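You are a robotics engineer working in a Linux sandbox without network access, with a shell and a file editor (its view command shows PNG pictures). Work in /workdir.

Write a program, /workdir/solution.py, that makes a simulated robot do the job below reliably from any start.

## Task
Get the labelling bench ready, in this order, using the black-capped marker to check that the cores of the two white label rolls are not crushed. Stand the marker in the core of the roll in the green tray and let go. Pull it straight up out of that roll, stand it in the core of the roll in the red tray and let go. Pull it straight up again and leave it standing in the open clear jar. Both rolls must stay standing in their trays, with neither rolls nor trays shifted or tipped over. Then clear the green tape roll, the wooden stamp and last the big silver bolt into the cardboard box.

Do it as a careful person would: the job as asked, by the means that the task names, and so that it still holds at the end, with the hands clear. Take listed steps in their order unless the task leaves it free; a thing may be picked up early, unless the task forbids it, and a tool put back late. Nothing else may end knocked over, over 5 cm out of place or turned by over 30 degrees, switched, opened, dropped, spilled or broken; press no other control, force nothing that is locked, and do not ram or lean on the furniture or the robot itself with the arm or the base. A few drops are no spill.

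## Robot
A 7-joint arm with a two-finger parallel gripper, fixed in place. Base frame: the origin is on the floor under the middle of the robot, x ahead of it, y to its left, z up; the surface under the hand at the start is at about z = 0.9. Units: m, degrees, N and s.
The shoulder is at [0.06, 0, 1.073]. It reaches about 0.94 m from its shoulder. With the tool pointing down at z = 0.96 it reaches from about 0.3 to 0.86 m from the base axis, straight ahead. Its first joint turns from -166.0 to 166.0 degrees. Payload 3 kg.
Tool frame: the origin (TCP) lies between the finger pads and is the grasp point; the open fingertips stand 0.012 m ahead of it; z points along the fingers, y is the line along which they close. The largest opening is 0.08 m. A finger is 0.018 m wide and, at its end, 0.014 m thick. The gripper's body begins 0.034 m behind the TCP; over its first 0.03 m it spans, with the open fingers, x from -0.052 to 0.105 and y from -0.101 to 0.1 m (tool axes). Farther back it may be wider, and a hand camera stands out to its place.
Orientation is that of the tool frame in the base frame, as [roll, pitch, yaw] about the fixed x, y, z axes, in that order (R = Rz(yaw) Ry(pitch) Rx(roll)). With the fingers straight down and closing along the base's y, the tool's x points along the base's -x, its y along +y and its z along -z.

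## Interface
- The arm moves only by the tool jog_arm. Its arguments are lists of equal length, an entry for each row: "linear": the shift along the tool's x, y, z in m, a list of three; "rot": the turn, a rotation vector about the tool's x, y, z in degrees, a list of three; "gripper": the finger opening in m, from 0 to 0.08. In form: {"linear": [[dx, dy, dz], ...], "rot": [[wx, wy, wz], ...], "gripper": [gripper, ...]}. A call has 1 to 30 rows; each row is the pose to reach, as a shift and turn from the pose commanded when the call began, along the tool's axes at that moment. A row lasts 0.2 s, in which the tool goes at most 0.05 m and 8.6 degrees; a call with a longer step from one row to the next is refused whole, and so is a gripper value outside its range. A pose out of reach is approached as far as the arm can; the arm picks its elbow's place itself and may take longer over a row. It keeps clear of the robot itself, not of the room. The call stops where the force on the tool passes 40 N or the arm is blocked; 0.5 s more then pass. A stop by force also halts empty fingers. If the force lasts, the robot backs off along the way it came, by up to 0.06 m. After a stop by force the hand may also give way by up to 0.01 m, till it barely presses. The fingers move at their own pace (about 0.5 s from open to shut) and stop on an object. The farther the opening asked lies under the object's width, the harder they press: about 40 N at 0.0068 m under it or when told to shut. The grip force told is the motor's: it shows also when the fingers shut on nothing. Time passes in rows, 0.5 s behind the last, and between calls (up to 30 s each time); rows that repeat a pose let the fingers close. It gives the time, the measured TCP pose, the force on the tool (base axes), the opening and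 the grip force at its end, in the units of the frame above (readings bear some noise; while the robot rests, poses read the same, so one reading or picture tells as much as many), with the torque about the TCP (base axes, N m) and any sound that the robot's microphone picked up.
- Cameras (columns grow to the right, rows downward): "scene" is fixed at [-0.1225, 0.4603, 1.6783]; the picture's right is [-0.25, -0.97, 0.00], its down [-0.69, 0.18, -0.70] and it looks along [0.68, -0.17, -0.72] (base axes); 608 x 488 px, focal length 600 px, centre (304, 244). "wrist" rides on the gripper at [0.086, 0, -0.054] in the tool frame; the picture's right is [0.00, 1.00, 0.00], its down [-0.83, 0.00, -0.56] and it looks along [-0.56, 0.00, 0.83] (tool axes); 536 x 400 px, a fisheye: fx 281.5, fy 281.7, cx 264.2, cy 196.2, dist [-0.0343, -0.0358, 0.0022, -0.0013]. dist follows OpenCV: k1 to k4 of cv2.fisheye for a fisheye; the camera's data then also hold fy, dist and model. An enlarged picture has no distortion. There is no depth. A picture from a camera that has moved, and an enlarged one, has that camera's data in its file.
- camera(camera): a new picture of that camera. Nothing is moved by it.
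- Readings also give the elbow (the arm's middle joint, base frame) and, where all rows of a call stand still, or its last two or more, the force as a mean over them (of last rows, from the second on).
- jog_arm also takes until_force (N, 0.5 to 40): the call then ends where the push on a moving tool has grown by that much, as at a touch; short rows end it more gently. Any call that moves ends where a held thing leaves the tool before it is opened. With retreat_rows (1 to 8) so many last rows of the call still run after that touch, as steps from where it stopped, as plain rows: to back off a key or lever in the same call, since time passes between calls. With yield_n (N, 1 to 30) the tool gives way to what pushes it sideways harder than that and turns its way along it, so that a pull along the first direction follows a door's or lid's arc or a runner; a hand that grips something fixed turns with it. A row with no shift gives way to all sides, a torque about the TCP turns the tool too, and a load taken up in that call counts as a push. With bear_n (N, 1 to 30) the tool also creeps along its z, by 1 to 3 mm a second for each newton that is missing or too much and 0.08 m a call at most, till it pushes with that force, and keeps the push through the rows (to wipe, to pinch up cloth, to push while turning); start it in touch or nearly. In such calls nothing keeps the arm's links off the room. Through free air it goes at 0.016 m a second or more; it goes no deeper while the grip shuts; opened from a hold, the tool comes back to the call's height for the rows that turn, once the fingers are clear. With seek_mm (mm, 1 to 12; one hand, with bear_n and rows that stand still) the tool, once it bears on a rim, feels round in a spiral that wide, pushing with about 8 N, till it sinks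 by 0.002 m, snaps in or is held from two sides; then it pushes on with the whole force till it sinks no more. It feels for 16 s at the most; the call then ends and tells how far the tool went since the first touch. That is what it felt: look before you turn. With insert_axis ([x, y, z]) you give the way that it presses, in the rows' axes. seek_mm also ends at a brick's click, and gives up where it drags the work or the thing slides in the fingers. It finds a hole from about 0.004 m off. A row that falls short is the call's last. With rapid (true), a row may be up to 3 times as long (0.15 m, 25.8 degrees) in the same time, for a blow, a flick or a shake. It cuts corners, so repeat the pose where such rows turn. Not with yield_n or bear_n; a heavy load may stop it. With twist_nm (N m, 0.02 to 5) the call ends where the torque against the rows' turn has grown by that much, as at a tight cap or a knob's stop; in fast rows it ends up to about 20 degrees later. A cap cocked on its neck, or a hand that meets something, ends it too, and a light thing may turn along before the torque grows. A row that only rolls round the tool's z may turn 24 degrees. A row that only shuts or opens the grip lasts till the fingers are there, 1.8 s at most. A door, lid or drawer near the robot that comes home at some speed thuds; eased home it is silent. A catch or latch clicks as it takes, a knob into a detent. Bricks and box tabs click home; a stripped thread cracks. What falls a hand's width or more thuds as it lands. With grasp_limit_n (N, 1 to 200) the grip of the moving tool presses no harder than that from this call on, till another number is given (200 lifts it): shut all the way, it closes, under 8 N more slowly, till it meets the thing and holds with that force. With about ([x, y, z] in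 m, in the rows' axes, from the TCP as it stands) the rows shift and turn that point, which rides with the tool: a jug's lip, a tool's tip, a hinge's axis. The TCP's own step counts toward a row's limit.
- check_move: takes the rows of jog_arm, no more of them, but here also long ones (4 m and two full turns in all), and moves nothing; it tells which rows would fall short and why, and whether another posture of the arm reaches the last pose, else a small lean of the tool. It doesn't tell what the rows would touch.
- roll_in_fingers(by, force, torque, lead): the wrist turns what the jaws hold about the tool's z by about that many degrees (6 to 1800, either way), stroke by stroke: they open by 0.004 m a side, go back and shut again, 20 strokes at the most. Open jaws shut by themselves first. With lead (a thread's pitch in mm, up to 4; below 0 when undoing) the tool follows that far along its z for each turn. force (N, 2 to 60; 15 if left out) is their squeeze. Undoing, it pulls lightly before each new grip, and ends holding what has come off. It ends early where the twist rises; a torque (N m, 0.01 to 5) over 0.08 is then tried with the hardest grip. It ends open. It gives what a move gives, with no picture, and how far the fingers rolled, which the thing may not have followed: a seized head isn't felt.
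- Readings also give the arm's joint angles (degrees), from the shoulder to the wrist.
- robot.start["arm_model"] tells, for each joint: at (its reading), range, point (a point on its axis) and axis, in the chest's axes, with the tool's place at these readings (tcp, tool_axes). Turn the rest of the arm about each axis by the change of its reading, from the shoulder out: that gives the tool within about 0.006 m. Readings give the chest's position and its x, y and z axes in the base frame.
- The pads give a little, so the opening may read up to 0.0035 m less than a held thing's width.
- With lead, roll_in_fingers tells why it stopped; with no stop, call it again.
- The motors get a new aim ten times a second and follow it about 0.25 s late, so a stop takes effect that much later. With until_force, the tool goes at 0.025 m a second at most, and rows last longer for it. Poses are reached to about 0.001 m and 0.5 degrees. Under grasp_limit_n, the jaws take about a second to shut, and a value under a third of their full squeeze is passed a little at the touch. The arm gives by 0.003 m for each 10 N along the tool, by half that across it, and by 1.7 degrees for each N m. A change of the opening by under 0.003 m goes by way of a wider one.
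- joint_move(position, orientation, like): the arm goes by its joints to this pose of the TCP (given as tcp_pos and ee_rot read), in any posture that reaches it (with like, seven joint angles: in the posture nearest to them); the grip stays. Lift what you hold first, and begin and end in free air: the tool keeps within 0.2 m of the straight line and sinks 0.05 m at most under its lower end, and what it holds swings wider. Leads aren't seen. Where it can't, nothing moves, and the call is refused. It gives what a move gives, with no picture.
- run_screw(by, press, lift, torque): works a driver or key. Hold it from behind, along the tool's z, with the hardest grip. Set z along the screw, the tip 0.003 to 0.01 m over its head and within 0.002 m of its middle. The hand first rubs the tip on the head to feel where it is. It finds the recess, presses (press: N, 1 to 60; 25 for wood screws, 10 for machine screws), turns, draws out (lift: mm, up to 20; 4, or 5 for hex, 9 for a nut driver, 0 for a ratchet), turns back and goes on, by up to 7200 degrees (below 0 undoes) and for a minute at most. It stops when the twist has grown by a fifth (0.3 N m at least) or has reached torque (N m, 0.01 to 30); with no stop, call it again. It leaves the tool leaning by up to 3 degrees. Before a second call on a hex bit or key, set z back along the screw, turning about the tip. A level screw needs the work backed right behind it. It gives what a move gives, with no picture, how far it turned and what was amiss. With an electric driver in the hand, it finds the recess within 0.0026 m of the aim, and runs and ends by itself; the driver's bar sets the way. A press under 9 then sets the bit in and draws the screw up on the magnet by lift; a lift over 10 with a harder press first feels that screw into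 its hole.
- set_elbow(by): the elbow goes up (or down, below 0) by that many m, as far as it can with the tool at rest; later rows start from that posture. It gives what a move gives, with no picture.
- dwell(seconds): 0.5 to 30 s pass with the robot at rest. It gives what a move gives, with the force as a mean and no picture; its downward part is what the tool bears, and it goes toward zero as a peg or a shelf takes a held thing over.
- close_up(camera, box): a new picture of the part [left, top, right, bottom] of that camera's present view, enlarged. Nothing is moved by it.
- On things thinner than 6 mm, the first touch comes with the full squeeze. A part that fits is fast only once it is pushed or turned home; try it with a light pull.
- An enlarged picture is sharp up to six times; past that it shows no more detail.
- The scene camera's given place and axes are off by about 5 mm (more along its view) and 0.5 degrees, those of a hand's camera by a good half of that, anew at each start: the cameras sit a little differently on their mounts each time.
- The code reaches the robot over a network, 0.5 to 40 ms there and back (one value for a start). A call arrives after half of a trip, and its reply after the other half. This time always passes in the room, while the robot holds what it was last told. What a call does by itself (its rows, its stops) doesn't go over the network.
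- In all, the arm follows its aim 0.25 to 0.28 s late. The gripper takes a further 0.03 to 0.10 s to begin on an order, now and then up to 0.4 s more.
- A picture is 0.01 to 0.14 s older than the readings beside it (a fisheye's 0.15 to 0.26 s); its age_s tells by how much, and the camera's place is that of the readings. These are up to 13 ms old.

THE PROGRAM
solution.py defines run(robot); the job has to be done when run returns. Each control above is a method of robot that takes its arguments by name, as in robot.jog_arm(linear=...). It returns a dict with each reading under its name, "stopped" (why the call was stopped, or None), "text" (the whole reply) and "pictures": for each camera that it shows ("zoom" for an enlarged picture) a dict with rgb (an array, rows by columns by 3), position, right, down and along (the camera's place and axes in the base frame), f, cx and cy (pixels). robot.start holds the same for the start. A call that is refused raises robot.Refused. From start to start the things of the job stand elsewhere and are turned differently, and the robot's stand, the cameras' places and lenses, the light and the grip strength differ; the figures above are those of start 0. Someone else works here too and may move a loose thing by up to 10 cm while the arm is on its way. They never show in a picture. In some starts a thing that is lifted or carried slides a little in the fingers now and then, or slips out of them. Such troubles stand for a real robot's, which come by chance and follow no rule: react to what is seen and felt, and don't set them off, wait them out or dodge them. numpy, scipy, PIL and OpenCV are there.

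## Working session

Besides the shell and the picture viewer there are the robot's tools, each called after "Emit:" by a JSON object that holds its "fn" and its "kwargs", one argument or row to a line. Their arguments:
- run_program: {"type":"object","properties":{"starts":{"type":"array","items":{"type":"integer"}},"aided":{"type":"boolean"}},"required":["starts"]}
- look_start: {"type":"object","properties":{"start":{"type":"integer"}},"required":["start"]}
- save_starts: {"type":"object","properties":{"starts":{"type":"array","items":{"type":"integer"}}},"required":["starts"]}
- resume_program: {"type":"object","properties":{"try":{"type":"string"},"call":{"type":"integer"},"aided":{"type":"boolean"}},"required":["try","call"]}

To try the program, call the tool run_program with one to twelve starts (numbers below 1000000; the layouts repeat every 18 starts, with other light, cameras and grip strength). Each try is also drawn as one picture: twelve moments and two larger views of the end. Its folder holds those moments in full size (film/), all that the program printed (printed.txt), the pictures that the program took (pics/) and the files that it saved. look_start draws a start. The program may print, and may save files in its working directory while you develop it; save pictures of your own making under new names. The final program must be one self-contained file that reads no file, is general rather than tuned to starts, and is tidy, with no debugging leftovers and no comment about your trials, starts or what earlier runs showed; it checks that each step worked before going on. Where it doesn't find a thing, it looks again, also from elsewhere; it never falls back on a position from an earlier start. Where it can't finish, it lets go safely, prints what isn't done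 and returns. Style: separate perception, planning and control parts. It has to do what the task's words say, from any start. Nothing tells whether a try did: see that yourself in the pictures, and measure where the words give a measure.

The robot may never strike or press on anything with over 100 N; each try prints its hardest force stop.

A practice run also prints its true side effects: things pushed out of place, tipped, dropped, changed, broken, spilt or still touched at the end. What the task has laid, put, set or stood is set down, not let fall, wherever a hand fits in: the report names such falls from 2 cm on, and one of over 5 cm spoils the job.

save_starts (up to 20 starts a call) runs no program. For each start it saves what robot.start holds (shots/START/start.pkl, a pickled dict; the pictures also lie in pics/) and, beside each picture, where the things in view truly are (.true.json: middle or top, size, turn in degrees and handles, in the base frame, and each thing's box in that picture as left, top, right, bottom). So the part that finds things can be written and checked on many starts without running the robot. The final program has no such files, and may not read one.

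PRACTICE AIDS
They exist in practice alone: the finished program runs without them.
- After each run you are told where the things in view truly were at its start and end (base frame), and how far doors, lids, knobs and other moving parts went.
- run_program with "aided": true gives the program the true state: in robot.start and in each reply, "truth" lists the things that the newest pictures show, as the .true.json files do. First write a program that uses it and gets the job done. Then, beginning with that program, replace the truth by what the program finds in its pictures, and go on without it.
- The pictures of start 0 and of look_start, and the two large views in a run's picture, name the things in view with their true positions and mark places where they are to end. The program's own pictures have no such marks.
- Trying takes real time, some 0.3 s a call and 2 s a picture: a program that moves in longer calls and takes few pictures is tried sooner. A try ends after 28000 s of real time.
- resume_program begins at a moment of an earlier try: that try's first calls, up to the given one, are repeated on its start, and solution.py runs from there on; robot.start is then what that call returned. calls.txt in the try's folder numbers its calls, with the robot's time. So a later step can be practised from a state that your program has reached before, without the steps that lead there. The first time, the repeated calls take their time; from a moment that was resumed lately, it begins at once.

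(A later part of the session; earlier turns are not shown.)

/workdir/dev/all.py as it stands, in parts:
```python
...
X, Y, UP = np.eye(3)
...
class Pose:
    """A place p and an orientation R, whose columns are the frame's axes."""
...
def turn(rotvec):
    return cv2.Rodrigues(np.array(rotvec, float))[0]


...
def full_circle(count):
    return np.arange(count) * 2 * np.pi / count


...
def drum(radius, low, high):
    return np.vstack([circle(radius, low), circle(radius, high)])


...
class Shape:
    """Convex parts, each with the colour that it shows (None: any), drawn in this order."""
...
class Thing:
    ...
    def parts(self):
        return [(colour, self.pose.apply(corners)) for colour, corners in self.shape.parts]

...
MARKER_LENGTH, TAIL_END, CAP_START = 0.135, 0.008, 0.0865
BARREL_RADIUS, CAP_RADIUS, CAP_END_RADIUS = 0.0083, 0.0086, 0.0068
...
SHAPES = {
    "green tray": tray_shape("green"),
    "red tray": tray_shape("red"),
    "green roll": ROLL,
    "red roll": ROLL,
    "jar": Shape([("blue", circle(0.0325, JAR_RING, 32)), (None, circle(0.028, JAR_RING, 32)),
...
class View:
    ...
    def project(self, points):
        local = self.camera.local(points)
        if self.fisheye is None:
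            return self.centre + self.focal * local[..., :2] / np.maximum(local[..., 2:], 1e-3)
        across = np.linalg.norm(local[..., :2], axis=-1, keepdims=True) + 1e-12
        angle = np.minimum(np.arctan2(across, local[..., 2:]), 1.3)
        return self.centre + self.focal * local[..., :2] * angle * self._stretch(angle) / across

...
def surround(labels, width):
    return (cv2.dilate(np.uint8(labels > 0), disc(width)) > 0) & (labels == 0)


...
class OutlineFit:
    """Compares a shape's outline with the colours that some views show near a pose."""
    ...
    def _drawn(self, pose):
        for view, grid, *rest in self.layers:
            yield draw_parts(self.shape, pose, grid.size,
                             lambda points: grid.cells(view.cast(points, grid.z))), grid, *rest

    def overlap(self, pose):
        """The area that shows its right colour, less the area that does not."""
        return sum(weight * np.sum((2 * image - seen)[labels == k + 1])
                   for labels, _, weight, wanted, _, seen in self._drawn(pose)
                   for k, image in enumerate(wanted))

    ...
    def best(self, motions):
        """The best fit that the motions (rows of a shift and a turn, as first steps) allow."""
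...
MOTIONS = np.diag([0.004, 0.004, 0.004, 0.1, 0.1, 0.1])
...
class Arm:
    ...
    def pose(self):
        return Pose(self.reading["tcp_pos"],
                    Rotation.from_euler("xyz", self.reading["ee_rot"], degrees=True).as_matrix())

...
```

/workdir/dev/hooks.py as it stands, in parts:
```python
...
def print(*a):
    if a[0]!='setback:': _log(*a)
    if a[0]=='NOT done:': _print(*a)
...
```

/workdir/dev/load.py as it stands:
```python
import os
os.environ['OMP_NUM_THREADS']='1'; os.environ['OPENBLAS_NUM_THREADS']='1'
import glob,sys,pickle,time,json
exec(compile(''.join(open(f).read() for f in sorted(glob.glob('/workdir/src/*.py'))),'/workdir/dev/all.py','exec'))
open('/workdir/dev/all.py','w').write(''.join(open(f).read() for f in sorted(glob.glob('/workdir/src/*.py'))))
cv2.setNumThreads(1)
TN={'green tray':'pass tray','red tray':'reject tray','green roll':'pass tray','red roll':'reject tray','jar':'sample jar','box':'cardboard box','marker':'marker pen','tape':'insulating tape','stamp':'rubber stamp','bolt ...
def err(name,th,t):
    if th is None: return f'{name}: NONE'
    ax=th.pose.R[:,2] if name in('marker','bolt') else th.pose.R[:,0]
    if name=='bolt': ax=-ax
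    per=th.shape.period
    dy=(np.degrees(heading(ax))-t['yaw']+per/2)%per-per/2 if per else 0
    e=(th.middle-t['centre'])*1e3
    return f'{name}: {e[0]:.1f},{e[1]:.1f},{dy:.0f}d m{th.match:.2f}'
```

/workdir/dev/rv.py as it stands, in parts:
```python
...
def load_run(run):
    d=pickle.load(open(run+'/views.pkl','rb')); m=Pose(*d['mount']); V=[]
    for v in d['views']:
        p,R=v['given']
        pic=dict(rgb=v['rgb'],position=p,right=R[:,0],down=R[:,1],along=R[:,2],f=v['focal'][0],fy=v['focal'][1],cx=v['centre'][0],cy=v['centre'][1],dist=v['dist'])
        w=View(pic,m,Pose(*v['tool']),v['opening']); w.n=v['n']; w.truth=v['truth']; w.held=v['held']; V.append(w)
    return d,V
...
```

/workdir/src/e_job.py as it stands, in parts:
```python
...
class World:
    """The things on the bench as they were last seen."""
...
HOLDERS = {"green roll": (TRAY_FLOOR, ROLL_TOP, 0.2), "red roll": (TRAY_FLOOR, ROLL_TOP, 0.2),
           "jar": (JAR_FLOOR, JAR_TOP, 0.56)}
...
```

```bash
cd /workdir; cat src/b_perception.py; ls runs/011_start22/pics | tail -30
```

```text
# ==================================================================================================
# Perception: pictures and colours
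# ==================================================================================================

def ramp(value, zero, one):
    return np.clip((value - zero) / (one - zero), 0, 1)


def colour_maps(rgb):
    """How well each pixel shows each colour, from 0 to 1, judged against the bench's wood."""
    logs = np.log(cv2.GaussianBlur(rgb.astype(np.float32), (0, 0), 0.7) + 6)
    tones = np.dstack([logs[..., 0] - logs[..., 1], logs[..., 1] - logs[..., 2], logs.mean(2)])
    wood = np.array([0.14, 0.23, 4.9], np.float32)
    for tolerance in ([0.09, 0.13, 0.9], [0.05, 0.08, 0.7]):
        woody = (np.abs(tones - wood) < tolerance).all(2)
        if woody.mean() > 0.02:
            wood = np.median(tones[woody], axis=0)
    red, yellow, light = np.moveaxis(tones - wood, 2, 0)
    paleness = -(0.11 * red + 0.19 * yellow) / 0.048        # 0 on wood, 1 on white, grey or black
    maps = {"green": ramp(red, -0.16, -0.34) * ramp(yellow, -0.12, -0.02),
            "red": ramp(red - yellow, 0.25, 0.5),
            "blue": ramp(red + yellow, -0.33, -0.55) * ramp(yellow, -0.1, -0.2)}
    plain = (1 - maps["green"]) * (1 - maps["red"]) * ramp(red + yellow, -0.9, -0.6)
    maps["brown"] = ramp(red + yellow, 0.1, 0.26) * ramp(red, 0.03, 0.09) * plain
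    maps["warm"] = np.maximum(maps["brown"], maps["red"])
    maps["grey"] = ramp(paleness, 0.25, 0.65) * plain
    maps["white"] = maps["grey"] * ramp(light, -0.7, -0.35)
    maps["dark"] = ramp(light + 0.6 * (1 - np.clip(paleness, 0, 1)), -0.3, -0.7) * plain
    maps["cream"] = ramp(red, -0.03, -0.07) * ramp(light, -0.35, -0.05) * plain
    maps["wood"] = ramp(np.abs(red), 0.09, 0.05) * ramp(np.abs(yellow - 0.02), 0.15, 0.09)
    maps["silver"] = maps["grey"] * (1 - cv2.dilate(maps["blue"], disc(2)))
    maps["clutter"] = 1 - np.maximum(maps["wood"], maps["brown"])
    for colour in ("green", "blue", "cream"):
        maps["not " + colour] = 1 - maps[colour]
    return maps


class Grid:
    """Square cells on a level plane round a middle."""

    def __init__(self, middle, reach, cell, z):
        self.cell, self.z, self.size = cell, z, 2 * int(reach / cell) + 1
        self.origin = np.array(middle[:2]) - cell * (self.size // 2)

    def points(self):
        return self.place(np.dstack(np.meshgrid(np.arange(self.size), np.arange(self.size))))

    def place(self, cells):
        xy = self.origin + self.cell * np.asarray(cells)
        return np.concatenate([xy, np.full_like(xy[..., :1], self.z)], axis=-1)

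    def cells(self, points):
        return (points[..., :2] - self.origin) / self.cell


def fill_hull(image, points, value):
    hull = cv2.convexHull(np.round(np.clip(points, -2e4, 2e4) * 16).astype(np.int32))
    cv2.fillConvexPoly(image, hull, value, cv2.LINE_8, 4)


def disc(radius):
    return cv2.getStructuringElement(cv2.MORPH_ELLIPSE, (2 * radius + 1, 2 * radius + 1))


class View:
    """A picture with its camera's geometry; mount corrects how the camera sits on the hand."""

    def __init__(self, picture, mount=Pose(), tool=None, opening=OPEN):
        self.rgb, self.tool, self.opening = picture["rgb"], tool, opening
        self.focal = np.array([picture["f"], picture.get("fy", picture["f"])])
        self.centre = np.array([picture["cx"], picture["cy"]])
        self.fisheye = picture.get("dist")
        axes = np.column_stack([picture["right"], picture["down"], picture["along"]])
        self.given = Pose(picture["position"], Rotation.from_matrix(axes).as_matrix())
        self.camera = self.given @ mount

    def colours(self):
        return colour_maps(self.rgb)

    def clear(self):
        """1 where the picture shows the room, 0 on the hand and on the lens's dark rim."""
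        clear = np.ones(self.rgb.shape[:2], np.uint8)
        if self.fisheye is not None:
            rows, columns = np.indices(clear.shape)
            clear &= np.hypot(columns - self.centre[0], rows - self.centre[1]) < 0.92 * self.focal[0]
            for xs, ys, zs in finger_spans(self.opening) + HAND_BODY[:1]:
                points = block(xs, np.linspace(*ys, 15), zs)
                outline = self.project(self.tool.apply(points)).reshape(2, 15, 2, 2)
                for i in range(14):
                    fill_hull(clear, outline[:, i:i + 2].reshape(-1, 2), 0)
        return cv2.erode(clear, disc(4), borderValue=0).astype(np.float32)

    def _stretch(self, angle):
        return 1 + np.polyval([*self.fisheye[::-1], 0], angle ** 2)

    def project(self, points):
        local = self.camera.local(points)
        if self.fisheye is None:
            return self.centre + self.focal * local[..., :2] / np.maximum(local[..., 2:], 1e-3)
        across = np.linalg.norm(local[..., :2], axis=-1, keepdims=True) + 1e-12
        angle = np.minimum(np.arctan2(across, local[..., 2:]), 1.3)
        return self.centre + self.focal * local[..., :2] * angle * self._stretch(angle) / across

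    def cast(self, points, z):
        """Where the lines of sight through the points meet a level plane."""
        rays = points - self.camera.p
        return self.camera.p + rays * (z - self.camera.p[2]) / np.minimum(rays[..., 2:], -1e-3)

    def top_views(self, images, grid):
        """Images of this view as they would look painted on a grid."""
        pixels = self.project(grid.points).astype(np.float32)
        return [cv2.remap(image, pixels, None, cv2.INTER_LINEAR) for image in images]

    def weight(self, points):
        """How finely this view resolves the bench at the points."""
        rays = self.camera.p - points
        return np.maximum(rays[..., 2], 0) / np.linalg.norm(rays, axis=-1) ** 3

    def unhidden(self, things):
        """The clear part of the picture without what these things cover."""
        covered = np.zeros(self.clear.shape, np.uint8)
        for thing in things:
            for corners in thing.shape.solid or [corners for _, corners in thing.shape.parts]:
                points = thing.pose.apply(corners)
                if self.camera.local(points)[:, 2].min() > 0.01:
                    fill_hull(covered, self.project(points), 1)
        return self.clear * (1 - cv2.dilate(covered, disc(2)))


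# ==================================================================================================
# Perception: the hand camera's mount and the bench's height, from the wood's grain
# ==================================================================================================

PATCH, SEARCH = 13, 11


def grain(view, grid):
    """The wood's pattern from above, and where whole patches of it are to be seen."""
    wood = cv2.morphologyEx(view.colours["wood"], cv2.MORPH_CLOSE, disc(2)) * view.clear
    light, wood = view.top_views([np.log(view.rgb.astype(np.float32).mean(2) + 4), wood], grid)
    pattern = cv2.GaussianBlur(light, (0, 0), 1) - cv2.GaussianBlur(light, (0, 0), 4)
    whole = cv2.erode(np.uint8(wood > 0.5), np.ones((2 * PATCH + 9,) * 2), borderValue=0)
    border = PATCH + SEARCH
    return pattern, np.pad(whole[border:-border, border:-border], border)


def patch_shift(first, second, x, y):
    """How far the patch of one pattern at (x, y) lies shifted in another; None if unsure."""
    def around(image, reach):
        return image[y - reach:y + reach + 1, x - reach:x + reach + 1]
    likeness = cv2.matchTemplate(around(second, PATCH + SEARCH), around(first, PATCH),
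                                 cv2.TM_CCOEFF_NORMED).astype(float)
    j, i = np.unravel_index(likeness.argmax(), likeness.shape)
    if likeness[j, i] < 0.7 or min(i, j) == 0 or max(i, j) == 2 * SEARCH:
        return None
    peak = likeness[j - 1:j + 2, i - 1:i + 2]
    slope = np.array([peak[1, 2] - peak[1, 0], peak[2, 1] - peak[0, 1]]) / 2
    mixed = (peak[0, 0] + peak[2, 2] - peak[0, 2] - peak[2, 0]) / 4
    bend = np.array([[np.diff(peak[1], 2)[0], mixed], [mixed, np.diff(peak[:, 1], 2)[0]]])
    if np.linalg.eigvalsh(bend).max() > -0.005:
        return None
    return np.array([i, j]) - SEARCH - np.linalg.solve(bend, slope)


def calibrate(views, middle):
    """The mount correction and bench height under which the views agree on the wood's grain."""
    grid = Grid(middle, 0.42, 0.00125, NOMINAL_BENCH)
    grains = [grain(view, grid) for view in views]
    sightings = []
    for (a, (first, in_a)), (b, (second, in_b)) in itertools.combinations(zip(views, grains), 2):
        spots = cv2.goodFeaturesToTrack(first, 60, 0.02, 16, mask=in_a & in_b, blockSize=13)
        for x, y in [] if spots is None else spots[:, 0].astype(int):
            shift = patch_shift(first, second, x, y)
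            if shift is not None:
                sightings.append([(view.given.p, view.given.R, view.camera.local(grid.place(cell)))
                                  for view, cell in ((a, [x, y]), (b, shift + [x, y]))])
    if len(sightings) < 30:
        return Pose(), NOMINAL_BENCH
    places, axes, rays = (np.array([[side[k] for side in pair] for pair in sightings])
                          for k in range(3))
    expected_error = np.array([0.005] * 3 + [0.01] * 3 + [0.001])

    def disagreement(x):
        origins = places + axes @ x[:3]
        along = np.einsum("nsij,nsj->nsi", axes @ turn(x[3:6]), rays)
        spots = origins + along * (NOMINAL_BENCH + x[6] - origins[..., 2:]) / along[..., 2:]
        return np.append((spots[:, 0, :2] - spots[:, 1, :2]) / 0.0005, x / expected_error)

    x = least_squares(disagreement, np.zeros(7), loss="soft_l1", x_scale=1e-3).x
    return Pose(x[:3], turn(x[3:6])), NOMINAL_BENCH + x[6]


# ==================================================================================================
# Perception: finding things by their colours and outlines
# ==================================================================================================

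def draw_parts(shape, pose, size, to_cells):
    """A picture of a shape: 0 round it, k on its k-th colour and 255 where any colour will do."""
    labels = np.zeros((size, size), np.uint8)
    for colour, corners in shape.parts:
        label = shape.colours.index(colour) + 1 if colour else 255
        fill_hull(labels, to_cells(pose.apply(corners)), label)
    return labels


def surround(labels, width):
    return (cv2.dilate(np.uint8(labels > 0), disc(width)) > 0) & (labels == 0)


def mean_under(image, stencil):
    return cv2.filter2D(image, -1, np.float32(stencil / max(1, stencil.sum())))


def colour_layers(view, mask, shape, grid):
    """On a grid: the shape's colours, then what should not be round each, then what is seen."""
    images = [view.colours[colour] * mask for colour in shape.colours]
    *wanted, seen = view.top_views(images + [mask], grid)
    unwanted = [image * (not colour.startswith("not")) for image, colour in zip(wanted, shape.colours)]
    if shape.slender:
        clutter, = view.top_views([view.colours["clutter"] * mask], grid)
        broad = cv2.morphologyEx(clutter + 1 - seen, cv2.MORPH_OPEN, disc(round(0.014 / grid.cell)))
        wanted, unwanted = [np.maximum(0, wanted[0] - broad)], [clutter]
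    return np.array(wanted + unwanted + [seen])


def rough_poses(views, masks, shape, bench, near, reach, count):
    """The best few poses of a shape on the bench, from a joint top view of the views."""
    size = np.linalg.norm(np.ptp(shape.corners, axis=0)) / 2 + 0.015
    grid = Grid(near, reach + size, 0.002, bench + shape.level)
    total = sum(colour_layers(view, mask, shape, grid) * view.weight(grid.points)
                for view, mask in zip(views, masks))
    wanted, unwanted = np.split(np.float32(total[:-1] / (total[-1] + 1e-3)), 2)
    unwanted[:, total[-1] < 0.1] = 0.7
    within = np.linalg.norm(grid.points[..., :2] - near[:2], axis=2) <= reach
    stencil = Grid([0, 0], size, grid.cell, 0)
    found = []
    for degrees in range(0, shape.period or 1, 10):
        pose = Pose(R=turn(UP * np.radians(degrees))) @ shape.rest
        labels = draw_parts(shape, pose, stencil.size, stencil.cells)
        scores = [mean_under(wanted[k], labels == k + 1)
                  - 0.7 * mean_under(unwanted[k], surround(labels, 5)) for k in range(len(wanted))]
        score = (np.mean(scores, axis=0) + np.min(scores, axis=0)) * within
        for _ in range(2):
            _, best, _, cell = cv2.minMaxLoc(score)
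            found.append((best, pose.shifted([*grid.place(cell)[:2], bench])))
            cv2.circle(score, cell, 15, 0, -1)
    poses = []
    for score, pose in sorted(found, key=lambda entry: -entry[0]):
        if score > 0.2 and all(np.linalg.norm(pose.p - other.p) > 0.025
                               or angle_between(pose.R, other.R) > 0.8 for other in poses):
            poses.append(pose)
        if len(poses) == count:
            break
    return poses


class OutlineFit:
    """Compares a shape's outline with the colours that some views show near a pose."""

    def __init__(self, views, masks, shape, pose):
        self.shape, self.start, self.middle = shape, pose, Thing(shape, pose).middle
        self.layers, corners = [], pose.apply(shape.corners)
        for view, mask in zip(views, masks):
            if view.camera.p[2] < corners[:, 2].max() + 0.02:
                continue
            reach = np.abs(view.cast(corners, self.middle[2]) - self.middle).max() + 0.025
            grid = Grid(self.middle, reach, reach / 90, self.middle[2])
            images = colour_layers(view, mask, shape, grid)
            self.layers.append((view, grid, view.weight(self.middle) * grid.cell ** 2,
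                                *np.split(images[:-1], 2), images[-1]))

    def _drawn(self, pose):
        for view, grid, *rest in self.layers:
            yield draw_parts(self.shape, pose, grid.size,
                             lambda points: grid.cells(view.cast(points, grid.z))), grid, *rest

    def overlap(self, pose):
        """The area that shows its right colour, less the area that does not."""
        return sum(weight * np.sum((2 * image - seen)[labels == k + 1])
                   for labels, _, weight, wanted, _, seen in self._drawn(pose)
                   for k, image in enumerate(wanted))

    def match(self, pose):
        """Near 1 if each part shows its colour and the surround does not; None if out of sight."""
        sums = np.zeros((len(self.shape.colours), 4))
        least_hidden = np.ones(len(sums))
        for labels, grid, weight, wanted, unwanted, seen in self._drawn(pose):
            ring = surround(labels, max(2, round(0.008 / grid.cell)))
            for k in range(len(sums)):
                part = labels == k + 1
                sums[k] += weight * np.array([wanted[k][part].sum(), seen[part].sum(),
                                              unwanted[k][ring].sum(), seen[ring].sum()])
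                least_hidden[k] = min(least_hidden[k], 1 - seen[part].sum() / max(1, part.sum()))
        if least_hidden.max() > 0.55:
            return None
        return np.min(sums[:, 0] / sums[:, 1] - 0.7 * sums[:, 2] / (sums[:, 3] + 1e-12))

    def best(self, motions):
        """The best fit that the motions (rows of a shift and a turn, as first steps) allow."""
        def moved(amounts):
            motion = amounts @ motions
            rotation = turn(motion[3:])
            return Pose(self.middle + motion[:3] - rotation @ self.middle, rotation) @ self.start

        amounts = np.zeros(len(motions))
        for step in (1.0, -0.4):
            simplex = amounts + step * np.eye(len(motions) + 1, len(motions), -1)
            amounts = minimize(lambda a: -self.overlap(moved(a)), amounts, method="Nelder-Mead",
                               options={"initial_simplex": simplex, "xatol": 0.05, "fatol": 1,
                                        "maxfev": 40 * len(motions)}).x
        return Thing(self.shape, moved(amounts), self.match(moved(amounts)) or 0.0)


MOTIONS = np.diag([0.004, 0.004, 0.004, 0.1, 0.1, 0.1])


def find_on_bench(views, shape, bench, near, reach, others=()):
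    """The thing of this shape that rests within reach of a place, or None."""
    masks = [view.unhidden(others) for view in views]
    motions = MOTIONS[[0, 1, 5] if shape.period else [0, 1]]
    fits = [OutlineFit(views, masks, shape, pose).best(motions)
            for pose in rough_poses(views, masks, shape, bench, near, reach, 3)]
    best = max(fits, key=lambda thing: thing.match, default=None)
    return best if best and best.match >= shape.least_match else None


def box_pattern(view, box):
    """The light and dark inside the box, drawn from above in the box's own frame."""
    xs, ys = (np.arange(-half, half, 0.001) for half in BOX_INSIDE)
    points = box.pose.apply(block(xs, ys, [0.025])).reshape(len(xs), len(ys), 3)
    light = np.log(cv2.remap(view.rgb, np.float32(view.project(points)), None, cv2.INTER_LINEAR) + 6.0)
    return cv2.GaussianBlur(light, (0, 0), 1.2) - cv2.GaussianBlur(light, (0, 0), 8)


def changed_area(before, after):
    """The area, in square millimetres, over which one pattern shows what the other does not."""
    beyond = np.maximum(after - cv2.dilate(before, disc(3)), cv2.erode(before, disc(3)) - after)
    return np.count_nonzero(beyond.max(2) > 0.08)


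def survey_bench(views, bench, middle, things):
    """The top points of whatever large and grey stands on the bench, and the clear wood's."""
    grid = Grid(middle, 0.7, 0.008, bench)
    greys = [cv2.morphologyEx(np.maximum(view.colours["grey"], view.colours["dark"]),
                              cv2.MORPH_CLOSE, disc(2)) for view in views]
    masks = [view.unhidden(things) for view in views]

    def share(images, z):
        level = Grid(middle, 0.7, grid.cell, z)
        shown, seen = np.sum([view.top_views([image * mask, mask], level)
                              for view, image, mask in zip(views, images, masks)], axis=0)
        return shown, seen

    wood, seen = share([view.colours["wood"] for view in views], bench)
    bare = cv2.morphologyEx(np.uint8((wood > 0.6 * seen) & (seen > 0.9)), cv2.MORPH_OPEN, disc(2))
    if not bare.any():
        raise Setback("the bench is not in sight")
    _, regions = cv2.connectedComponents(cv2.dilate(bare, disc(4)))
    bare &= regions == np.bincount(regions[bare > 0]).argmax()
    on_bench = np.zeros_like(bare)
    fill_hull(on_bench, cv2.boxPoints(cv2.minAreaRect(cv2.findNonZero(bare))), 1)
    under_things = np.zeros_like(bare)
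    for thing in things:
        fill_hull(under_things, grid.cells(thing.top), 1)
    bare |= cv2.dilate(under_things, disc(2)) & cv2.erode(on_bench, disc(3))
    grey, seen = share(greys, bench)
    standing = np.uint8((seen - grey < 0.5) & (seen > 0.5)) & cv2.erode(on_bench, disc(2))
    standing = cv2.morphologyEx(standing, cv2.MORPH_OPEN, disc(3)) > 0
    heights = np.zeros(standing.shape)
    for height in np.arange(0.02, 0.31, 0.02):
        heights[standing] = height
        grey, seen = share(greys, bench + height)
        standing &= seen - grey < 0.5
    # Tall furniture has handles that are too thin and clear to be seen.
    heights = np.maximum(heights, cv2.dilate(heights * (heights > 0.25), disc(3)))
    tops = grid.points + heights[..., None] * UP
    return tops[heights > 0], grid.points[bare > 0]


# ==================================================================================================
# Perception: the marker in the fingers and in its holders
# ==================================================================================================

SIDE, TAIL_JOINT, CAP_JOINT, CAP_END = range(4)
EDGE_KINDS = np.repeat([SIDE, TAIL_JOINT, CAP_JOINT, CAP_END], [28, 9, 9, 9])


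def marker_edges(pose, eye):
    """Points on the marker's visible edges, the edges' directions and their lighter sides."""
    axis = pose.R[:, 2]
    offset = eye - pose.p - (eye - pose.p) @ axis * axis
    front = unit(offset)
    side = np.cross(axis, front)
    horizon = np.arccos(min(1, BARREL_RADIUS / np.linalg.norm(offset)))
    end_in_sight = (eye - pose.p) @ axis > MARKER_LENGTH
    arc = np.linspace(-0.7, 0.7, 9)
    angles = np.concatenate([np.repeat([-horizon, horizon], 14), arc, arc, arc + np.pi * end_in_sight])
    along = np.concatenate([np.tile(np.linspace(TAIL_END + 0.003, CAP_START - 0.003, 14), 2),
                            np.repeat([TAIL_END, CAP_START, MARKER_LENGTH], 9)])
    radii = np.array([BARREL_RADIUS, BARREL_RADIUS, CAP_RADIUS, CAP_END_RADIUS])[EDGE_KINDS]
    outward = np.outer(np.cos(angles), front) + np.outer(np.sin(angles), side)
    around = np.outer(np.cos(angles), side) - np.outer(np.sin(angles), front)
    on_side = (EDGE_KINDS == SIDE)[:, None]
    lighter = np.outer(np.where(EDGE_KINDS == CAP_JOINT, -1, 1), axis)
    return (pose.p + np.outer(along, axis) + radii[:, None] * outward,
            np.where(on_side, axis, around), np.where(on_side, -outward, lighter))


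def snap_to_edges(view, image, pose, reach):
    """Where the picture shows the marker's edges: pixels, normals and each edge's strength."""
    points, tangents, lighter = marker_edges(pose, view.camera.p)
    pixels = view.project(points)
    normals = unit(view.project(points + 1e-4 * tangents) - pixels) @ [[0, 1], [-1, 0]]
    normals[np.sum(normals * (view.project(points + 1e-4 * lighter) - pixels), axis=1) < 0] *= -1
    steps = np.arange(-reach, reach + 0.1, 0.25)
    samples = (pixels[:, None] + steps[:, None] * normals[:, None])[..., ::-1].transpose(2, 0, 1)
    slopes = np.gradient([map_coordinates(channel, samples, order=1, mode="nearest")
                          for channel in image], 0.25, axis=2)
    strength = np.where(EDGE_KINDS[:, None] == SIDE, np.linalg.norm(slopes, axis=0),
                        np.maximum(slopes.sum(0), 0)) * np.exp(-0.3 * (steps / reach) ** 2)
    near_peak = np.maximum(strength - 0.7 * strength.max(1, keepdims=True), 0)
    near_peak *= np.abs(steps - steps[strength.argmax(1), None]) < 2
    shifts = near_peak @ steps / (near_peak.sum(1) + 1e-9)
    return pixels + shifts[:, None] * normals, normals, ramp(strength.max(1), 2, 8)


def fit_marker(view, held, slide, pivot):
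    """The held marker's pose, and the share of its edges that the picture bears out.

    The fit begins where it sat, slid along itself and pivoted between the pads by so much.
    """
    image = np.moveaxis(cv2.GaussianBlur(view.rgb.astype(np.float32), (0, 0), 0.8), 2, 0)
    axis = held.R[:, 2]
    shifts = np.array([np.cross(Y, axis), Y, axis])
    # The unknowns: three shifts, three turns, and how far the blur moves each kind of edge.
    # A marker that hangs straight from the fingers can hardly shift across itself.
    usual = np.array([0.0015 + 0.008 * abs(axis[0]), 0.001, 0.02, 0.03, 0.3, 0.03, 0.3, 0.5, 0.5, 1])

    def slipped(x):
        return Pose(x[:3] @ shifts, turn(x[3:6])) @ held

    def misses(x):
        points = marker_edges(view.tool @ slipped(x), view.camera.p)[0]
        return np.sum((view.project(points) - edges) * normals, axis=1) - x[6:][EDGE_KINDS]

    def residuals(x):
        scaled = trust * misses(x) * 4 / reach
        return np.append(np.sign(scaled) * np.sqrt(np.log1p(scaled ** 2)), x / usual)

    x = np.array([0, 0, slide, 0, pivot, 0, 0, 0, 0, 0], float)
    for reach in (12, 6, 3, 3):
        edges, normals, trust = snap_to_edges(view, image, view.tool @ slipped(x), reach)
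        x = least_squares(residuals, x, x_scale=usual, max_nfev=10).x
    borne_out = (np.abs(misses(x)) < 1) & (trust > 0.5)
    share = np.mean([borne_out[EDGE_KINDS == kind].mean() for kind in range(4)])
    return slipped(x), share - 0.005 * np.sum((x / usual) ** 2)


def find_held_marker(view, held):
    """Where the marker sits in the tool frame, starting from where it sat; None if not seen."""
    best, best_share = None, 0.5
    for pivot in (0, -0.15, 0.15, -0.35, 0.35, -0.6, 0.6):
        for slide in (0, -0.008, -0.016, -0.024, 0.008):
            pose, share = fit_marker(view, held, slide, pivot)
            if share > 0.85:
                return pose
            if share > best_share:
                best, best_share = pose, share
        if best_share > 0.7:
            break
    return best


def find_standing_marker(view, foot, rim, most_lean):
    """The marker standing on a foot point in a holder of some rim height, or None."""
    shape = SHAPES["marker"]
    showing = Shape([("white", drum(BARREL_RADIUS, min(rim, 0.06) + 0.006, CAP_START)),
                     shape.parts[2]], 0)
    pivot = foot + UP * rim * 0.45
    fit = OutlineFit([view], [view.clear], showing, Pose(foot))

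    def leaning(tilt):
        rotation = turn([*tilt, 0])
        return Pose(pivot + rotation @ (foot - pivot), rotation)

    tilts = [np.zeros(2)] + [lean * np.array([np.cos(a), np.sin(a)]) for a in full_circle(12)
                             for lean in np.arange(most_lean, 0, -0.07)]
    tilt = max(tilts, key=lambda tilt: fit.overlap(leaning(tilt)))
    found = OutlineFit([view], [view.clear], showing, leaning(tilt)).best(MOTIONS[[0, 1, 3, 4]] / 2)
    return Thing(shape, found.pose, found.match) if found.match > 0.3 else None


108_wrist.json
108_wrist.png
123_wrist.json
123_wrist.png
127_wrist.json
127_wrist.png
132_wrist.json
132_wrist.png
136_wrist.json
136_wrist.png
141_wrist.json
141_wrist.png
145_wrist.json
145_wrist.png
149_wrist.json
149_wrist.png
154_wrist.json
154_wrist.png
158_wrist.json
158_wrist.png
162_wrist.json
162_wrist.png
167_wrist.json
167_wrist.png
171_wrist.json
171_wrist.png
175_wrist.json
175_wrist.png
179_wrist.json
179_wrist.png
```

```bash
cd /workdir; cat dev/hooks.py | head -150; cat dev/rv.py; python3 -c "
from PIL import Image
a=[Image.open(f'runs/011_start22/pics/{n}_wrist.png') for n in (123,127,171,175)]
im=Image.new('RGB',(536*2,800))
for i,x in enumerate(a): im.paste(x,((i%2)*536,(i//2)*400))
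im.save('/tmp/a.png')"
```

```text
# ---- DEV HOOKS
import time as _time, pickle as _pickle, traceback as _tb
_TN={'green tray':'pass tray','red tray':'reject tray','green roll':'pass tray','red roll':'reject tray','jar':'sample jar','box':'cardboard box','marker':'marker pen','tape':'insulating tape','stamp':'rubber stamp','bolt':'bolt'}
np.set_printoptions(suppress=True); _LOG=[]; _TR={}; _N=[0]; _t0=_time.time(); _CK=[0]
def _log(*a): _LOG.append(f'[{_N[0]} {_CK[0]:.0f}s] '+' '.join(str(x) for x in a))
class _Robot:
    def __init__(s,r): s._r=r; s.start=r.start; s.Refused=r.Refused; s._note(r.start)
    def _note(s,o):
        for x in o.get('truth',[]) or []:
            if x['name'] in _TN.values():
                old=_TR.get(x['name'])
                if old and np.linalg.norm(np.subtract(old['centre'],x['centre']))>0.0015 and x['name']!=_TN.get(_JOB[0].held_name if _JOB else None): _log('TRUTH moved',x['name'],old['centre'],x['centre'],x.get('yaw'),x.get('tilt'))
                _TR[x['name']]=x
    def __getattr__(s,k):
        f=getattr(s._r,k)
        def g(**kw):
            o=f(**kw); _N[0]+=1; s._note(o); _CK[0]=o.get('clock',_CK[0])
            if o.get('stopped'): _log('STOP',k,o['stopped'][:75],o.get('tcp_pos'),o.get('contact_force'))
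            for l in o['text'].split('\n'):
                if 'sound' in l or 'heard' in l: _log('SOUND',l)
            return o
        return g
_JOB=[]; _VIEWS=[]
def _err(name,th):
    t=_TR.get(_TN[name])
    if th is None: return f'{name}:NONE'
    if t is None: return f'{name}:{th.middle.round(3)} m{th.match:.2f}'
    e=(th.middle-t['centre'])*1e3
    return f'{name}:{e[0]:.1f},{e[1]:.1f},{e[2]:.1f} m{th.match:.2f}'
def _wrap(cls,name,after=None,before=None):
    f=getattr(cls,name)
    def g(s,*a,**k):
        if before: before(s,*a,**k)
        r=f(s,*a,**k)
        if after: after(s,r,*a,**k)
        return r
    setattr(cls,name,g)
def _pose(s): return f'p{s.arm.pose.p.round(4)} yaw{np.degrees(tool_angles(s.arm.pose.R)[0]):.0f} lean{np.degrees(np.arcsin(s.arm.pose.R[2,0])):.0f} q{np.degrees(s.arm.joints).round().astype(int)} w{s.arm.width}'
_wrap(Job,'__init__',lambda s,r,*a:_JOB.append(s))
_wrap(Job,'survey',lambda s,r:_log('survey',(s.world.mount.p*1e3).round(1),np.degrees(rotvec(s.world.mount.R)).round(2),round(s.world.bench,4),' | '.join(_err(n,s.world.things.get(n)) for n in SHAPES)))
_wrap(Job,'measure',lambda s,r,n,*a:_log('measure',_err(n,s.world.things.get(n))))
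_wrap(Job,'find_again',before=lambda s,n,*a:_log('FIND AGAIN',n))
_wrap(Job,'find_nearby',lambda s,r,n:_log('NEARBY',r,_err(n,s.world.things.get(n)),s.world.things[n].pose.R[:,2].round(2) if r else '',_TR.get(_TN[n],{}).get('tilt')))
_wrap(Job,'carry_over_box',lambda s,r,n:_log('place',n,round(r.fall,4),round(r.cost,1)))
_ca=changed_area
def changed_area(*a):
    r=_ca(*a); _log('changed',r); return r
_tk=World.track
def _track(s,*a,**k):
    b=dict(s.things); _tk(s,*a,**k)
    for n in b:
        d=np.linalg.norm(b[n].middle-s.things[n].middle)
        if d>0.004 and n not in s.boxed: _log('TRACKED',f'{d*1e3:.0f}mm',_err(n,s.things[n]))
World.track=_track
_wrap(Job,'close_on',lambda s,r,n,*a:_log('holding',n,_pose(s)))
_wrap(Job,'let_go',before=lambda s,*a:_log('let go',s.held_name,_pose(s),s.arm.reading['contact_force'],'low z',round((s.arm.pose@s.held.pose).apply(s.held.shape.corners)[:,2].min(),4)))
_wrap(Job,'measure_held_marker',lambda s,r,*a:_log(f'held moved {r*1e3:.1f}',(s.held.pose.p*1e3).round(1),s.held.pose.R[:,2].round(3),_err('marker',Thing(s.held.shape,s.arm.pose@s.held.pose,_SH[0])),_TR.get('marker pen',{}).get('tilt')))
_wrap(Job,'see_marker_in',lambda s,r,h:_log('see in',h,r,_err('marker',s.world.things.get('marker')),'lean',np.degrees(np.arccos(s.world.things['marker'].pose.R[2,2])).round(1) if r else None,_TR.get('marker pen',{}).get('tilt')))
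_wrap(Arm,'look',lambda s,v,*a:_VIEWS.append(dict(n=_N[0],rgb=v.rgb,given=(v.given.p,v.given.R),tool=(v.tool.p,v.tool.R),opening=v.opening,focal=v.focal,centre=v.centre,dist=v.fisheye,truth=dict(_TR),held=(_JOB[0].held_name,_JOB[0].held.pose.p,_JOB[0].held.pose.R) if _JOB[0].held else None)))
_SH=[0]; _fm=fit_marker
def fit_marker(*a,**k):
    r=_fm(*a,**k); _SH[0]=r[1]; return r
_si=Setback.__init__
def _sinit(s,*a): _si(s,*a); _log('SETBACK',*a)
Setback.__init__=_sinit
_run=run; _print=print
def print(*a):
    if a[0]!='setback:': _log(*a)
    if a[0]=='NOT done:': _print(*a)
def run(robot):
    try: _run(_Robot(robot))
    except Exception: _log('CRASH',_tb.format_exc()[-1500:]); _print('CRASH')
    open('log.txt','w').write('\n'.join(_LOG)+f'\nreal {_time.time()-_t0:.0f}s cpu {_time.process_time():.0f}s\n')
    w=_JOB[0].world if _JOB else None
    if w: _pickle.dump(dict(views=_VIEWS,mount=(w.mount.p,w.mount.R),bench=w.bench,furniture=w.furniture,bare=w.bare,azimuth=_JOB[0].azimuth,start={k:v for k,v in robot.start.items()}),open('views.pkl','wb'))
from load import *
def load_run(run):
    d=pickle.load(open(run+'/views.pkl','rb')); m=Pose(*d['mount']); V=[]
    for v in d['views']:
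        p,R=v['given']
        pic=dict(rgb=v['rgb'],position=p,right=R[:,0],down=R[:,1],along=R[:,2],f=v['focal'][0],fy=v['focal'][1],cx=v['centre'][0],cy=v['centre'][1],dist=v['dist'])
        w=View(pic,m,Pose(*v['tool']),v['opening']); w.n=v['n']; w.truth=v['truth']; w.held=v['held']; V.append(w)
    return d,V
def world_of(d,V,n=8):
    w=World(); w.mount=Pose(*d['mount']); w.bench=d['bench']; w.furniture=d['furniture']; w.bare=d['bare']
    k=Kinematics(d['start']); w.search_all(SHAPES,V[:n],k.from_polar(0.62,d['azimuth'],0)); return w,k
def map_image(w,mid):
    im=np.zeros((500,500,3),np.uint8); G=Grid(mid,0.7,0.0028,0)
    for p in w.bare: cv2.circle(im,tuple(G.cells(p).astype(int)),1,(60,120,160),-1)
    for p in np.vstack([w.furniture]+[t.top for t in w.things.values()]): cv2.circle(im,tuple(G.cells(p).astype(int)),1,(255,int((p[2]-0.9)*850),0),-1)
    return im[::-1]
```

View /tmp/a.png

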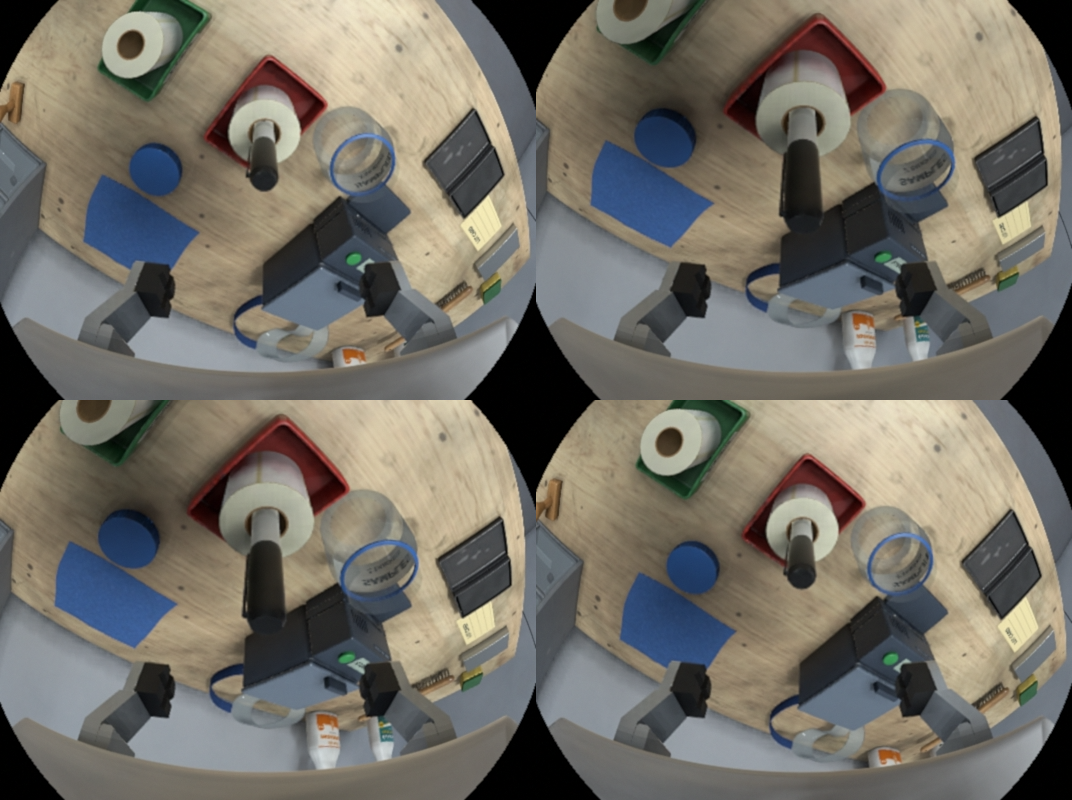

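```bash
cd /workdir; cat dev/load.py; cat > dev/t8.py <<'EOF'
import sys,glob
from rv import *
import re
# standing marker match, on all runs' views near the 'see in' / pull-out moments
for run in sys.argv[1:]:
    d,V=load_run(run)
    for v in V:
        t=v.truth.get('marker pen')
        if t is None or v.held or t.get('tilt',0)<55: continue
        c=np.array(t['centre'])
        hs={'green roll':v.truth['pass tray'],'red roll':v.truth['reject tray'],'jar':v.truth['sample jar']}
        h=min(hs,key=lambda h:np.linalg.norm(np.array(hs[h]['centre'])[:2]-c[:2]))
        if np.linalg.norm(v.camera.p-c)>0.3: continue
        fl,rim,ml=HOLDERS[h]
        foot=np.append(hs[h]['centre'][:2],d['bench']+fl)
        shape = SHAPES["marker"]
        showing = Shape([("white", drum(BARREL_RADIUS, min(rim, 0.06) + 0.006, CAP_START)),shape.parts[2]], 0)
        pivot = foot + UP * rim * 0.45
        fit = OutlineFit([v], [v.clear], showing, Pose(foot))
        def leaning(tilt):
            rotation = turn([*tilt, 0])
            return Pose(pivot + rotation @ (foot - pivot), rotation)
        tilts = [np.zeros(2)] + [lean * np.array([np.cos(a), np.sin(a)]) for a in full_circle(12) for lean in np.arange(ml, 0, -0.07)]
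        tilt = max(tilts, key=lambda tilt: fit.overlap(leaning(tilt)))
        F=OutlineFit([v], [v.clear], showing, leaning(tilt)); found=F.best(MOTIONS[[0, 1, 3, 4]] / 2)
        out=[]
        for labels, grid, weight, wanted, unwanted, seen in F._drawn(found.pose):
            ring = surround(labels, max(2, round(0.008 / grid.cell)))
            for k in range(2):
                part=labels==k+1
                out+= [wanted[k][part].sum()/max(seen[part].sum(),1), unwanted[k][ring].sum()/max(1,seen[ring].sum())]
        e=(Thing(shape,found.pose).middle-c)*1e3
        print(run[-7:],v.n,h,'dist%.2f'%np.linalg.norm(v.camera.p-c),'m%.2f'%found.match,np.round(out,2),e.round(1))
EOF
cd dev; python3 t8.py ../runs/011_start22 ../runs/011_start20 ../runs/011_start21 ../runs/011_start24 ../runs/011_start29
```

```text
import os
os.environ['OMP_NUM_THREADS']='1'; os.environ['OPENBLAS_NUM_THREADS']='1'
import glob,sys,pickle,time,json
exec(compile(''.join(open(f).read() for f in sorted(glob.glob('/workdir/src/*.py'))),'/workdir/dev/all.py','exec'))
open('/workdir/dev/all.py','w').write(''.join(open(f).read() for f in sorted(glob.glob('/workdir/src/*.py'))))
cv2.setNumThreads(1)
TN={'green tray':'pass tray','red tray':'reject tray','green roll':'pass tray','red roll':'reject tray','jar':'sample jar','box':'cardboard box','marker':'marker pen','tape':'insulating tape','stamp':'rubber stamp','bolt':'bolt'}
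def err(name,th,t):
    if th is None: return f'{name}: NONE'
    ax=th.pose.R[:,2] if name in('marker','bolt') else th.pose.R[:,0]
    if name=='bolt': ax=-ax
    per=th.shape.period
    dy=(np.degrees(heading(ax))-t['yaw']+per/2)%per-per/2 if per else 0
    e=(th.middle-t['centre'])*1e3
    return f'{name}: {e[0]:.1f},{e[1]:.1f},{dy:.0f}d m{th.match:.2f}'
start22 66 green roll dist0.23 m0.64 [0.94 0.24 0.66 0.04] [-1.5  2.7  2. ]
start22 70 green roll dist0.17 m0.80 [0.95 0.21 0.87 0.07] [-1.5  2.4  2. ]
start22 102 red roll dist0.23 m0.67 [0.9  0.21 0.68 0.02] [-0.9  2.2  1.9]
start22 106 red roll dist0.17 m0.12 [0.18 0.08 0.98 0.43] [ 3.5 12.6  1.5]
start22 110 red roll dist0.23 m0.67 [0.92 0.21 0.7  0.03] [-1.   2.1  2. ]
start22 114 red roll dist0.17 m0.17 [0.24 0.09 0.98 0.41] [3.6 9.3 2. ]
start22 118 red roll dist0.23 m0.66 [0.94 0.21 0.68 0.03] [-1.7  2.2  1.9]
start22 122 red roll dist0.17 m0.01 [0.05 0.06 0.99 0.52] [ 4.9 16.5  2.7]
start22 126 red roll dist0.23 m0.68 [0.93 0.22 0.7  0.03] [-1.5  2.2  1.9]
start22 130 red roll dist0.17 m0.12 [0.17 0.08 0.99 0.43] [ 3.9 12.5  1.6]
start22 134 red roll dist0.23 m0.65 [0.91 0.21 0.68 0.04] [-1.3  2.3  2. ]
start22 138 red roll dist0.17 m0.12 [0.18 0.08 0.99 0.45] [ 3.9 11.   2.3]
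start22 142 red roll dist0.23 m0.66 [0.9  0.21 0.68 0.03] [-1.6  2.2  1.9]
start22 146 red roll dist0.17 m0.12 [0.18 0.08 0.99 0.45] [ 3.7 11.3  2.2]
start22 150 red roll dist0.23 m0.66 [0.92 0.21 0.68 0.03] [-1.7  2.4  2. ]
start22 154 red roll dist0.17 m0.14 [0.21 0.09 0.99 0.44] [3.1 9.1 2.5]
start20 104 green roll dist0.23 m0.73 [0.9  0.24 0.8  0.04] [0.4 2.4 1.9]
start20 108 green roll dist0.17 m0.69 [0.78 0.13 0.93 0.07] [0.9 2.8 1.9]
start20 145 red roll dist0.23 m0.78 [0.93 0.21 0.8  0.04] [-0.7  1.6  1.9]
start20 149 red roll dist0.17 m0.78 [0.88 0.15 0.96 0.09] [-0.9  0.6  1.9]
start20 182 jar dist0.23 m0.78 [0.97 0.27 0.9  0.09] [-0.2  0.2  0.7]
start21 69 green roll dist0.22 m0.75 [0.93 0.25 0.8  0.07] [-1.   2.3  1.2]
start21 73 green roll dist0.17 m0.80 [0.92 0.16 0.93 0.1 ] [-1.3  0.6  1. ]
start21 104 red roll dist0.22 m0.75 [0.94 0.25 0.79 0.06] [-1.4  1.4  1.2]
start21 108 red roll dist0.16 m0.83 [0.96 0.18 0.94 0.07] [-1.4  1.2  1.2]
start21 141 jar dist0.22 m0.74 [0.99 0.36 0.93 0.1 ] [-1.4  0.4  0.2]
start21 254 jar dist0.25 m0.00 [0. 0. 0. 0.] [-1.   2.   0.2]
start21 257 jar dist0.26 m0.00 [0. 0. 0. 0.] [-1.   2.   0.2]
start21 263 jar dist0.24 m0.00 [] [-1.   2.   0.2]
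start24 70 green roll dist0.22 m0.71 [0.9  0.22 0.74 0.04] [0.4 3.  1.4]
start24 74 green roll dist0.16 m0.65 [0.72 0.1  0.93 0.08] [2.2 4.1 1.5]
start24 108 red roll dist0.22 m0.70 [0.91 0.24 0.73 0.04] [0.4 2.4 1.4]
start24 112 red roll dist0.16 m0.67 [0.75 0.12 0.95 0.1 ] [0.8 1.7 1.3]
start24 152 jar dist0.22 m0.70 [0.86 0.24 0.83 0.06] [-0.3  2.4  0.3]
start24 161 jar dist0.28 m0.56 [0.92 0.35 0.98 0.6 ] [  4.1 -11.   -2. ]
start24 164 jar dist0.24 m0.00 [] [-1.  -1.   0.4]
start24 172 jar dist0.23 m0.00 [] [-1.  -1.   0.4]
start29 71 green roll dist0.22 m0.66 [0.93 0.21 0.69 0.03] [0.2 1.8 2. ]
start29 77 green roll dist0.17 m0.76 [0.84 0.1  0.92 0.05] [-0.5  1.7  2. ]
start29 103 red roll dist0.22 m0.74 [0.89 0.21 0.78 0.04] [0.  2.5 2. ]
start29 107 red roll dist0.17 m0.76 [0.87 0.17 0.93 0.1 ] [-0.7  1.8  2. ]
start29 141 jar dist0.22 m0.74 [0.95 0.29 0.9  0.08] [-1.   2.8  1. ]
```

```bash
cd /workdir; cat > dev/t8.py <<'EOF'
import sys,glob
from rv import *
def fill(self,pose):
    s=np.zeros((len(self.shape.colours),2))
    for labels,_,weight,wanted,_,seen in self._drawn(pose):
        for k,image in enumerate(wanted):
            part=labels==k+1
            s[k]+=weight*np.array([image[part].sum(),seen[part].sum()])
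    return 1e3*np.sum(s[:,0]/(s[:,1]+1e-9))
class Even(OutlineFit):
    overlap=fill
R={'old':[],'even':[]}
for run in sys.argv[1:]:
    d,V=load_run(run)
    for v in V:
        t=v.truth.get('marker pen')
        if t is None or v.held or t.get('tilt',0)<55: continue
        c=np.array(t['centre'])
        hs={'green roll':v.truth['pass tray'],'red roll':v.truth['reject tray'],'jar':v.truth['sample jar']}
        h=min(hs,key=lambda h:np.linalg.norm(np.array(hs[h]['centre'])[:2]-c[:2]))
        if np.linalg.norm(v.camera.p-c)>0.24 or np.linalg.norm(v.project(c)-v.centre)>90: continue
        fl,rim,ml=HOLDERS[h]
        w=World(); w.bench=d['bench']
        foot=np.append(hs[h]['centre'][:2],d['bench']+fl)
        shape = SHAPES["marker"]
        showing = Shape([("white", drum(BARREL_RADIUS, min(rim, 0.06) + 0.006, CAP_START)),shape.parts[2]], 0)
        pivot = foot + UP * rim * 0.45
        def leaning(tilt):
            rotation = turn([*tilt, 0])
            return Pose(pivot + rotation @ (foot - pivot), rotation)
        tilts = [np.zeros(2)] + [lean * np.array([np.cos(a), np.sin(a)]) for a in full_circle(12) for lean in np.arange(ml, 0, -0.07)]
        s=f"{run[-11:]} {v.n} {h} d{np.linalg.norm(v.camera.p-c):.2f} "
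        for nm,K in (('old',OutlineFit),('even',Even)):
            fit = K([v], [v.clear], showing, Pose(foot))
            tilt = max(tilts, key=lambda tilt: fit.overlap(leaning(tilt)))
            F=K([v], [v.clear], showing, leaning(tilt)); found=F.best(MOTIONS[[0, 1, 3, 4]] / 2)
            e=(Thing(shape,found.pose).middle-c)*1e3; lean=np.degrees(np.arccos(found.pose.R[2,2]))-(90-t['tilt'])
            s+=f"| {nm} m{found.match:.2f} {e[:2].round(1)} dl{lean:.0f} "
            R[nm].append((found.match,np.linalg.norm(e[:2]),abs(lean)))
        if min(R['old'][-1][0],R['even'][-1][0])<0.55 or max(R['old'][-1][1],R['even'][-1][1])>4: print(s)
for k in R: print(k,len(R[k]),np.percentile(R[k],[0,10,50,90,100],axis=0).round(2).tolist())
EOF
cd dev; python3 t8.py ../runs/011_* ../runs/010_*
```

```text
011_start20 108 green roll d0.17 | old m0.69 [0.9 2.8] dl2 | even m0.71 [3.2 4.5] dl13 
011_start22 106 red roll d0.17 | old m0.12 [ 3.5 12.6] dl14 | even m0.70 [-1.   1.1] dl1 
011_start22 114 red roll d0.17 | old m0.17 [3.6 9.3] dl18 | even m0.72 [-1.6  1.2] dl1 
011_start22 122 red roll d0.17 | old m0.01 [ 4.9 16.5] dl21 | even m0.74 [-1.3  2.5] dl4 
011_start22 130 red roll d0.17 | old m0.12 [ 3.9 12.5] dl15 | even m0.73 [-1.3  1.3] dl2 
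011_start22 138 red roll d0.17 | old m0.12 [ 3.9 11. ] dl19 | even m0.72 [-1.6  1.2] dl1 
011_start22 146 red roll d0.17 | old m0.12 [ 3.7 11.3] dl18 | even m0.72 [-1.3  1.2] dl1 
011_start22 154 red roll d0.17 | old m0.14 [3.1 9.1] dl20 | even m0.72 [-1.8  1.2] dl1 
011_start24 74 green roll d0.16 | old m0.65 [2.2 4.1] dl3 | even m0.72 [2.2 3. ] dl4 
011_start30 107 red roll d0.17 | old m0.73 [-0.7  2.2] dl2 | even m0.74 [-0.6  4.3] dl7 
010_start14 47 green roll d0.20 | old m-0.01 [60.6 96.3] dl85 | even m-0.02 [31.  92.7] dl79 
010_start14 50 green roll d0.20 | old m0.00 [41.9 92.5] dl116 | even m0.03 [ 52.7 108.8] dl111 
010_start14 54 green roll d0.14 | old m0.00 [53. 91.] dl72 | even m0.00 [53. 91.] dl72 
010_start14 121 red roll d0.16 | old m0.69 [ 1.1 -0.6] dl2 | even m0.76 [5.  0.3] dl13 
old 94 [[-0.01, 0.26, 0.01], [0.31, 1.13, 0.34], [0.74, 1.99, 1.01], [0.8, 8.12, 10.79], [0.84, 113.79, 116.22]]
even 94 [[-0.02, 0.56, 0.21], [0.65, 1.26, 0.7], [0.75, 2.02, 1.8], [0.82, 3.38, 6.86], [0.85, 120.86, 111.15]]
```

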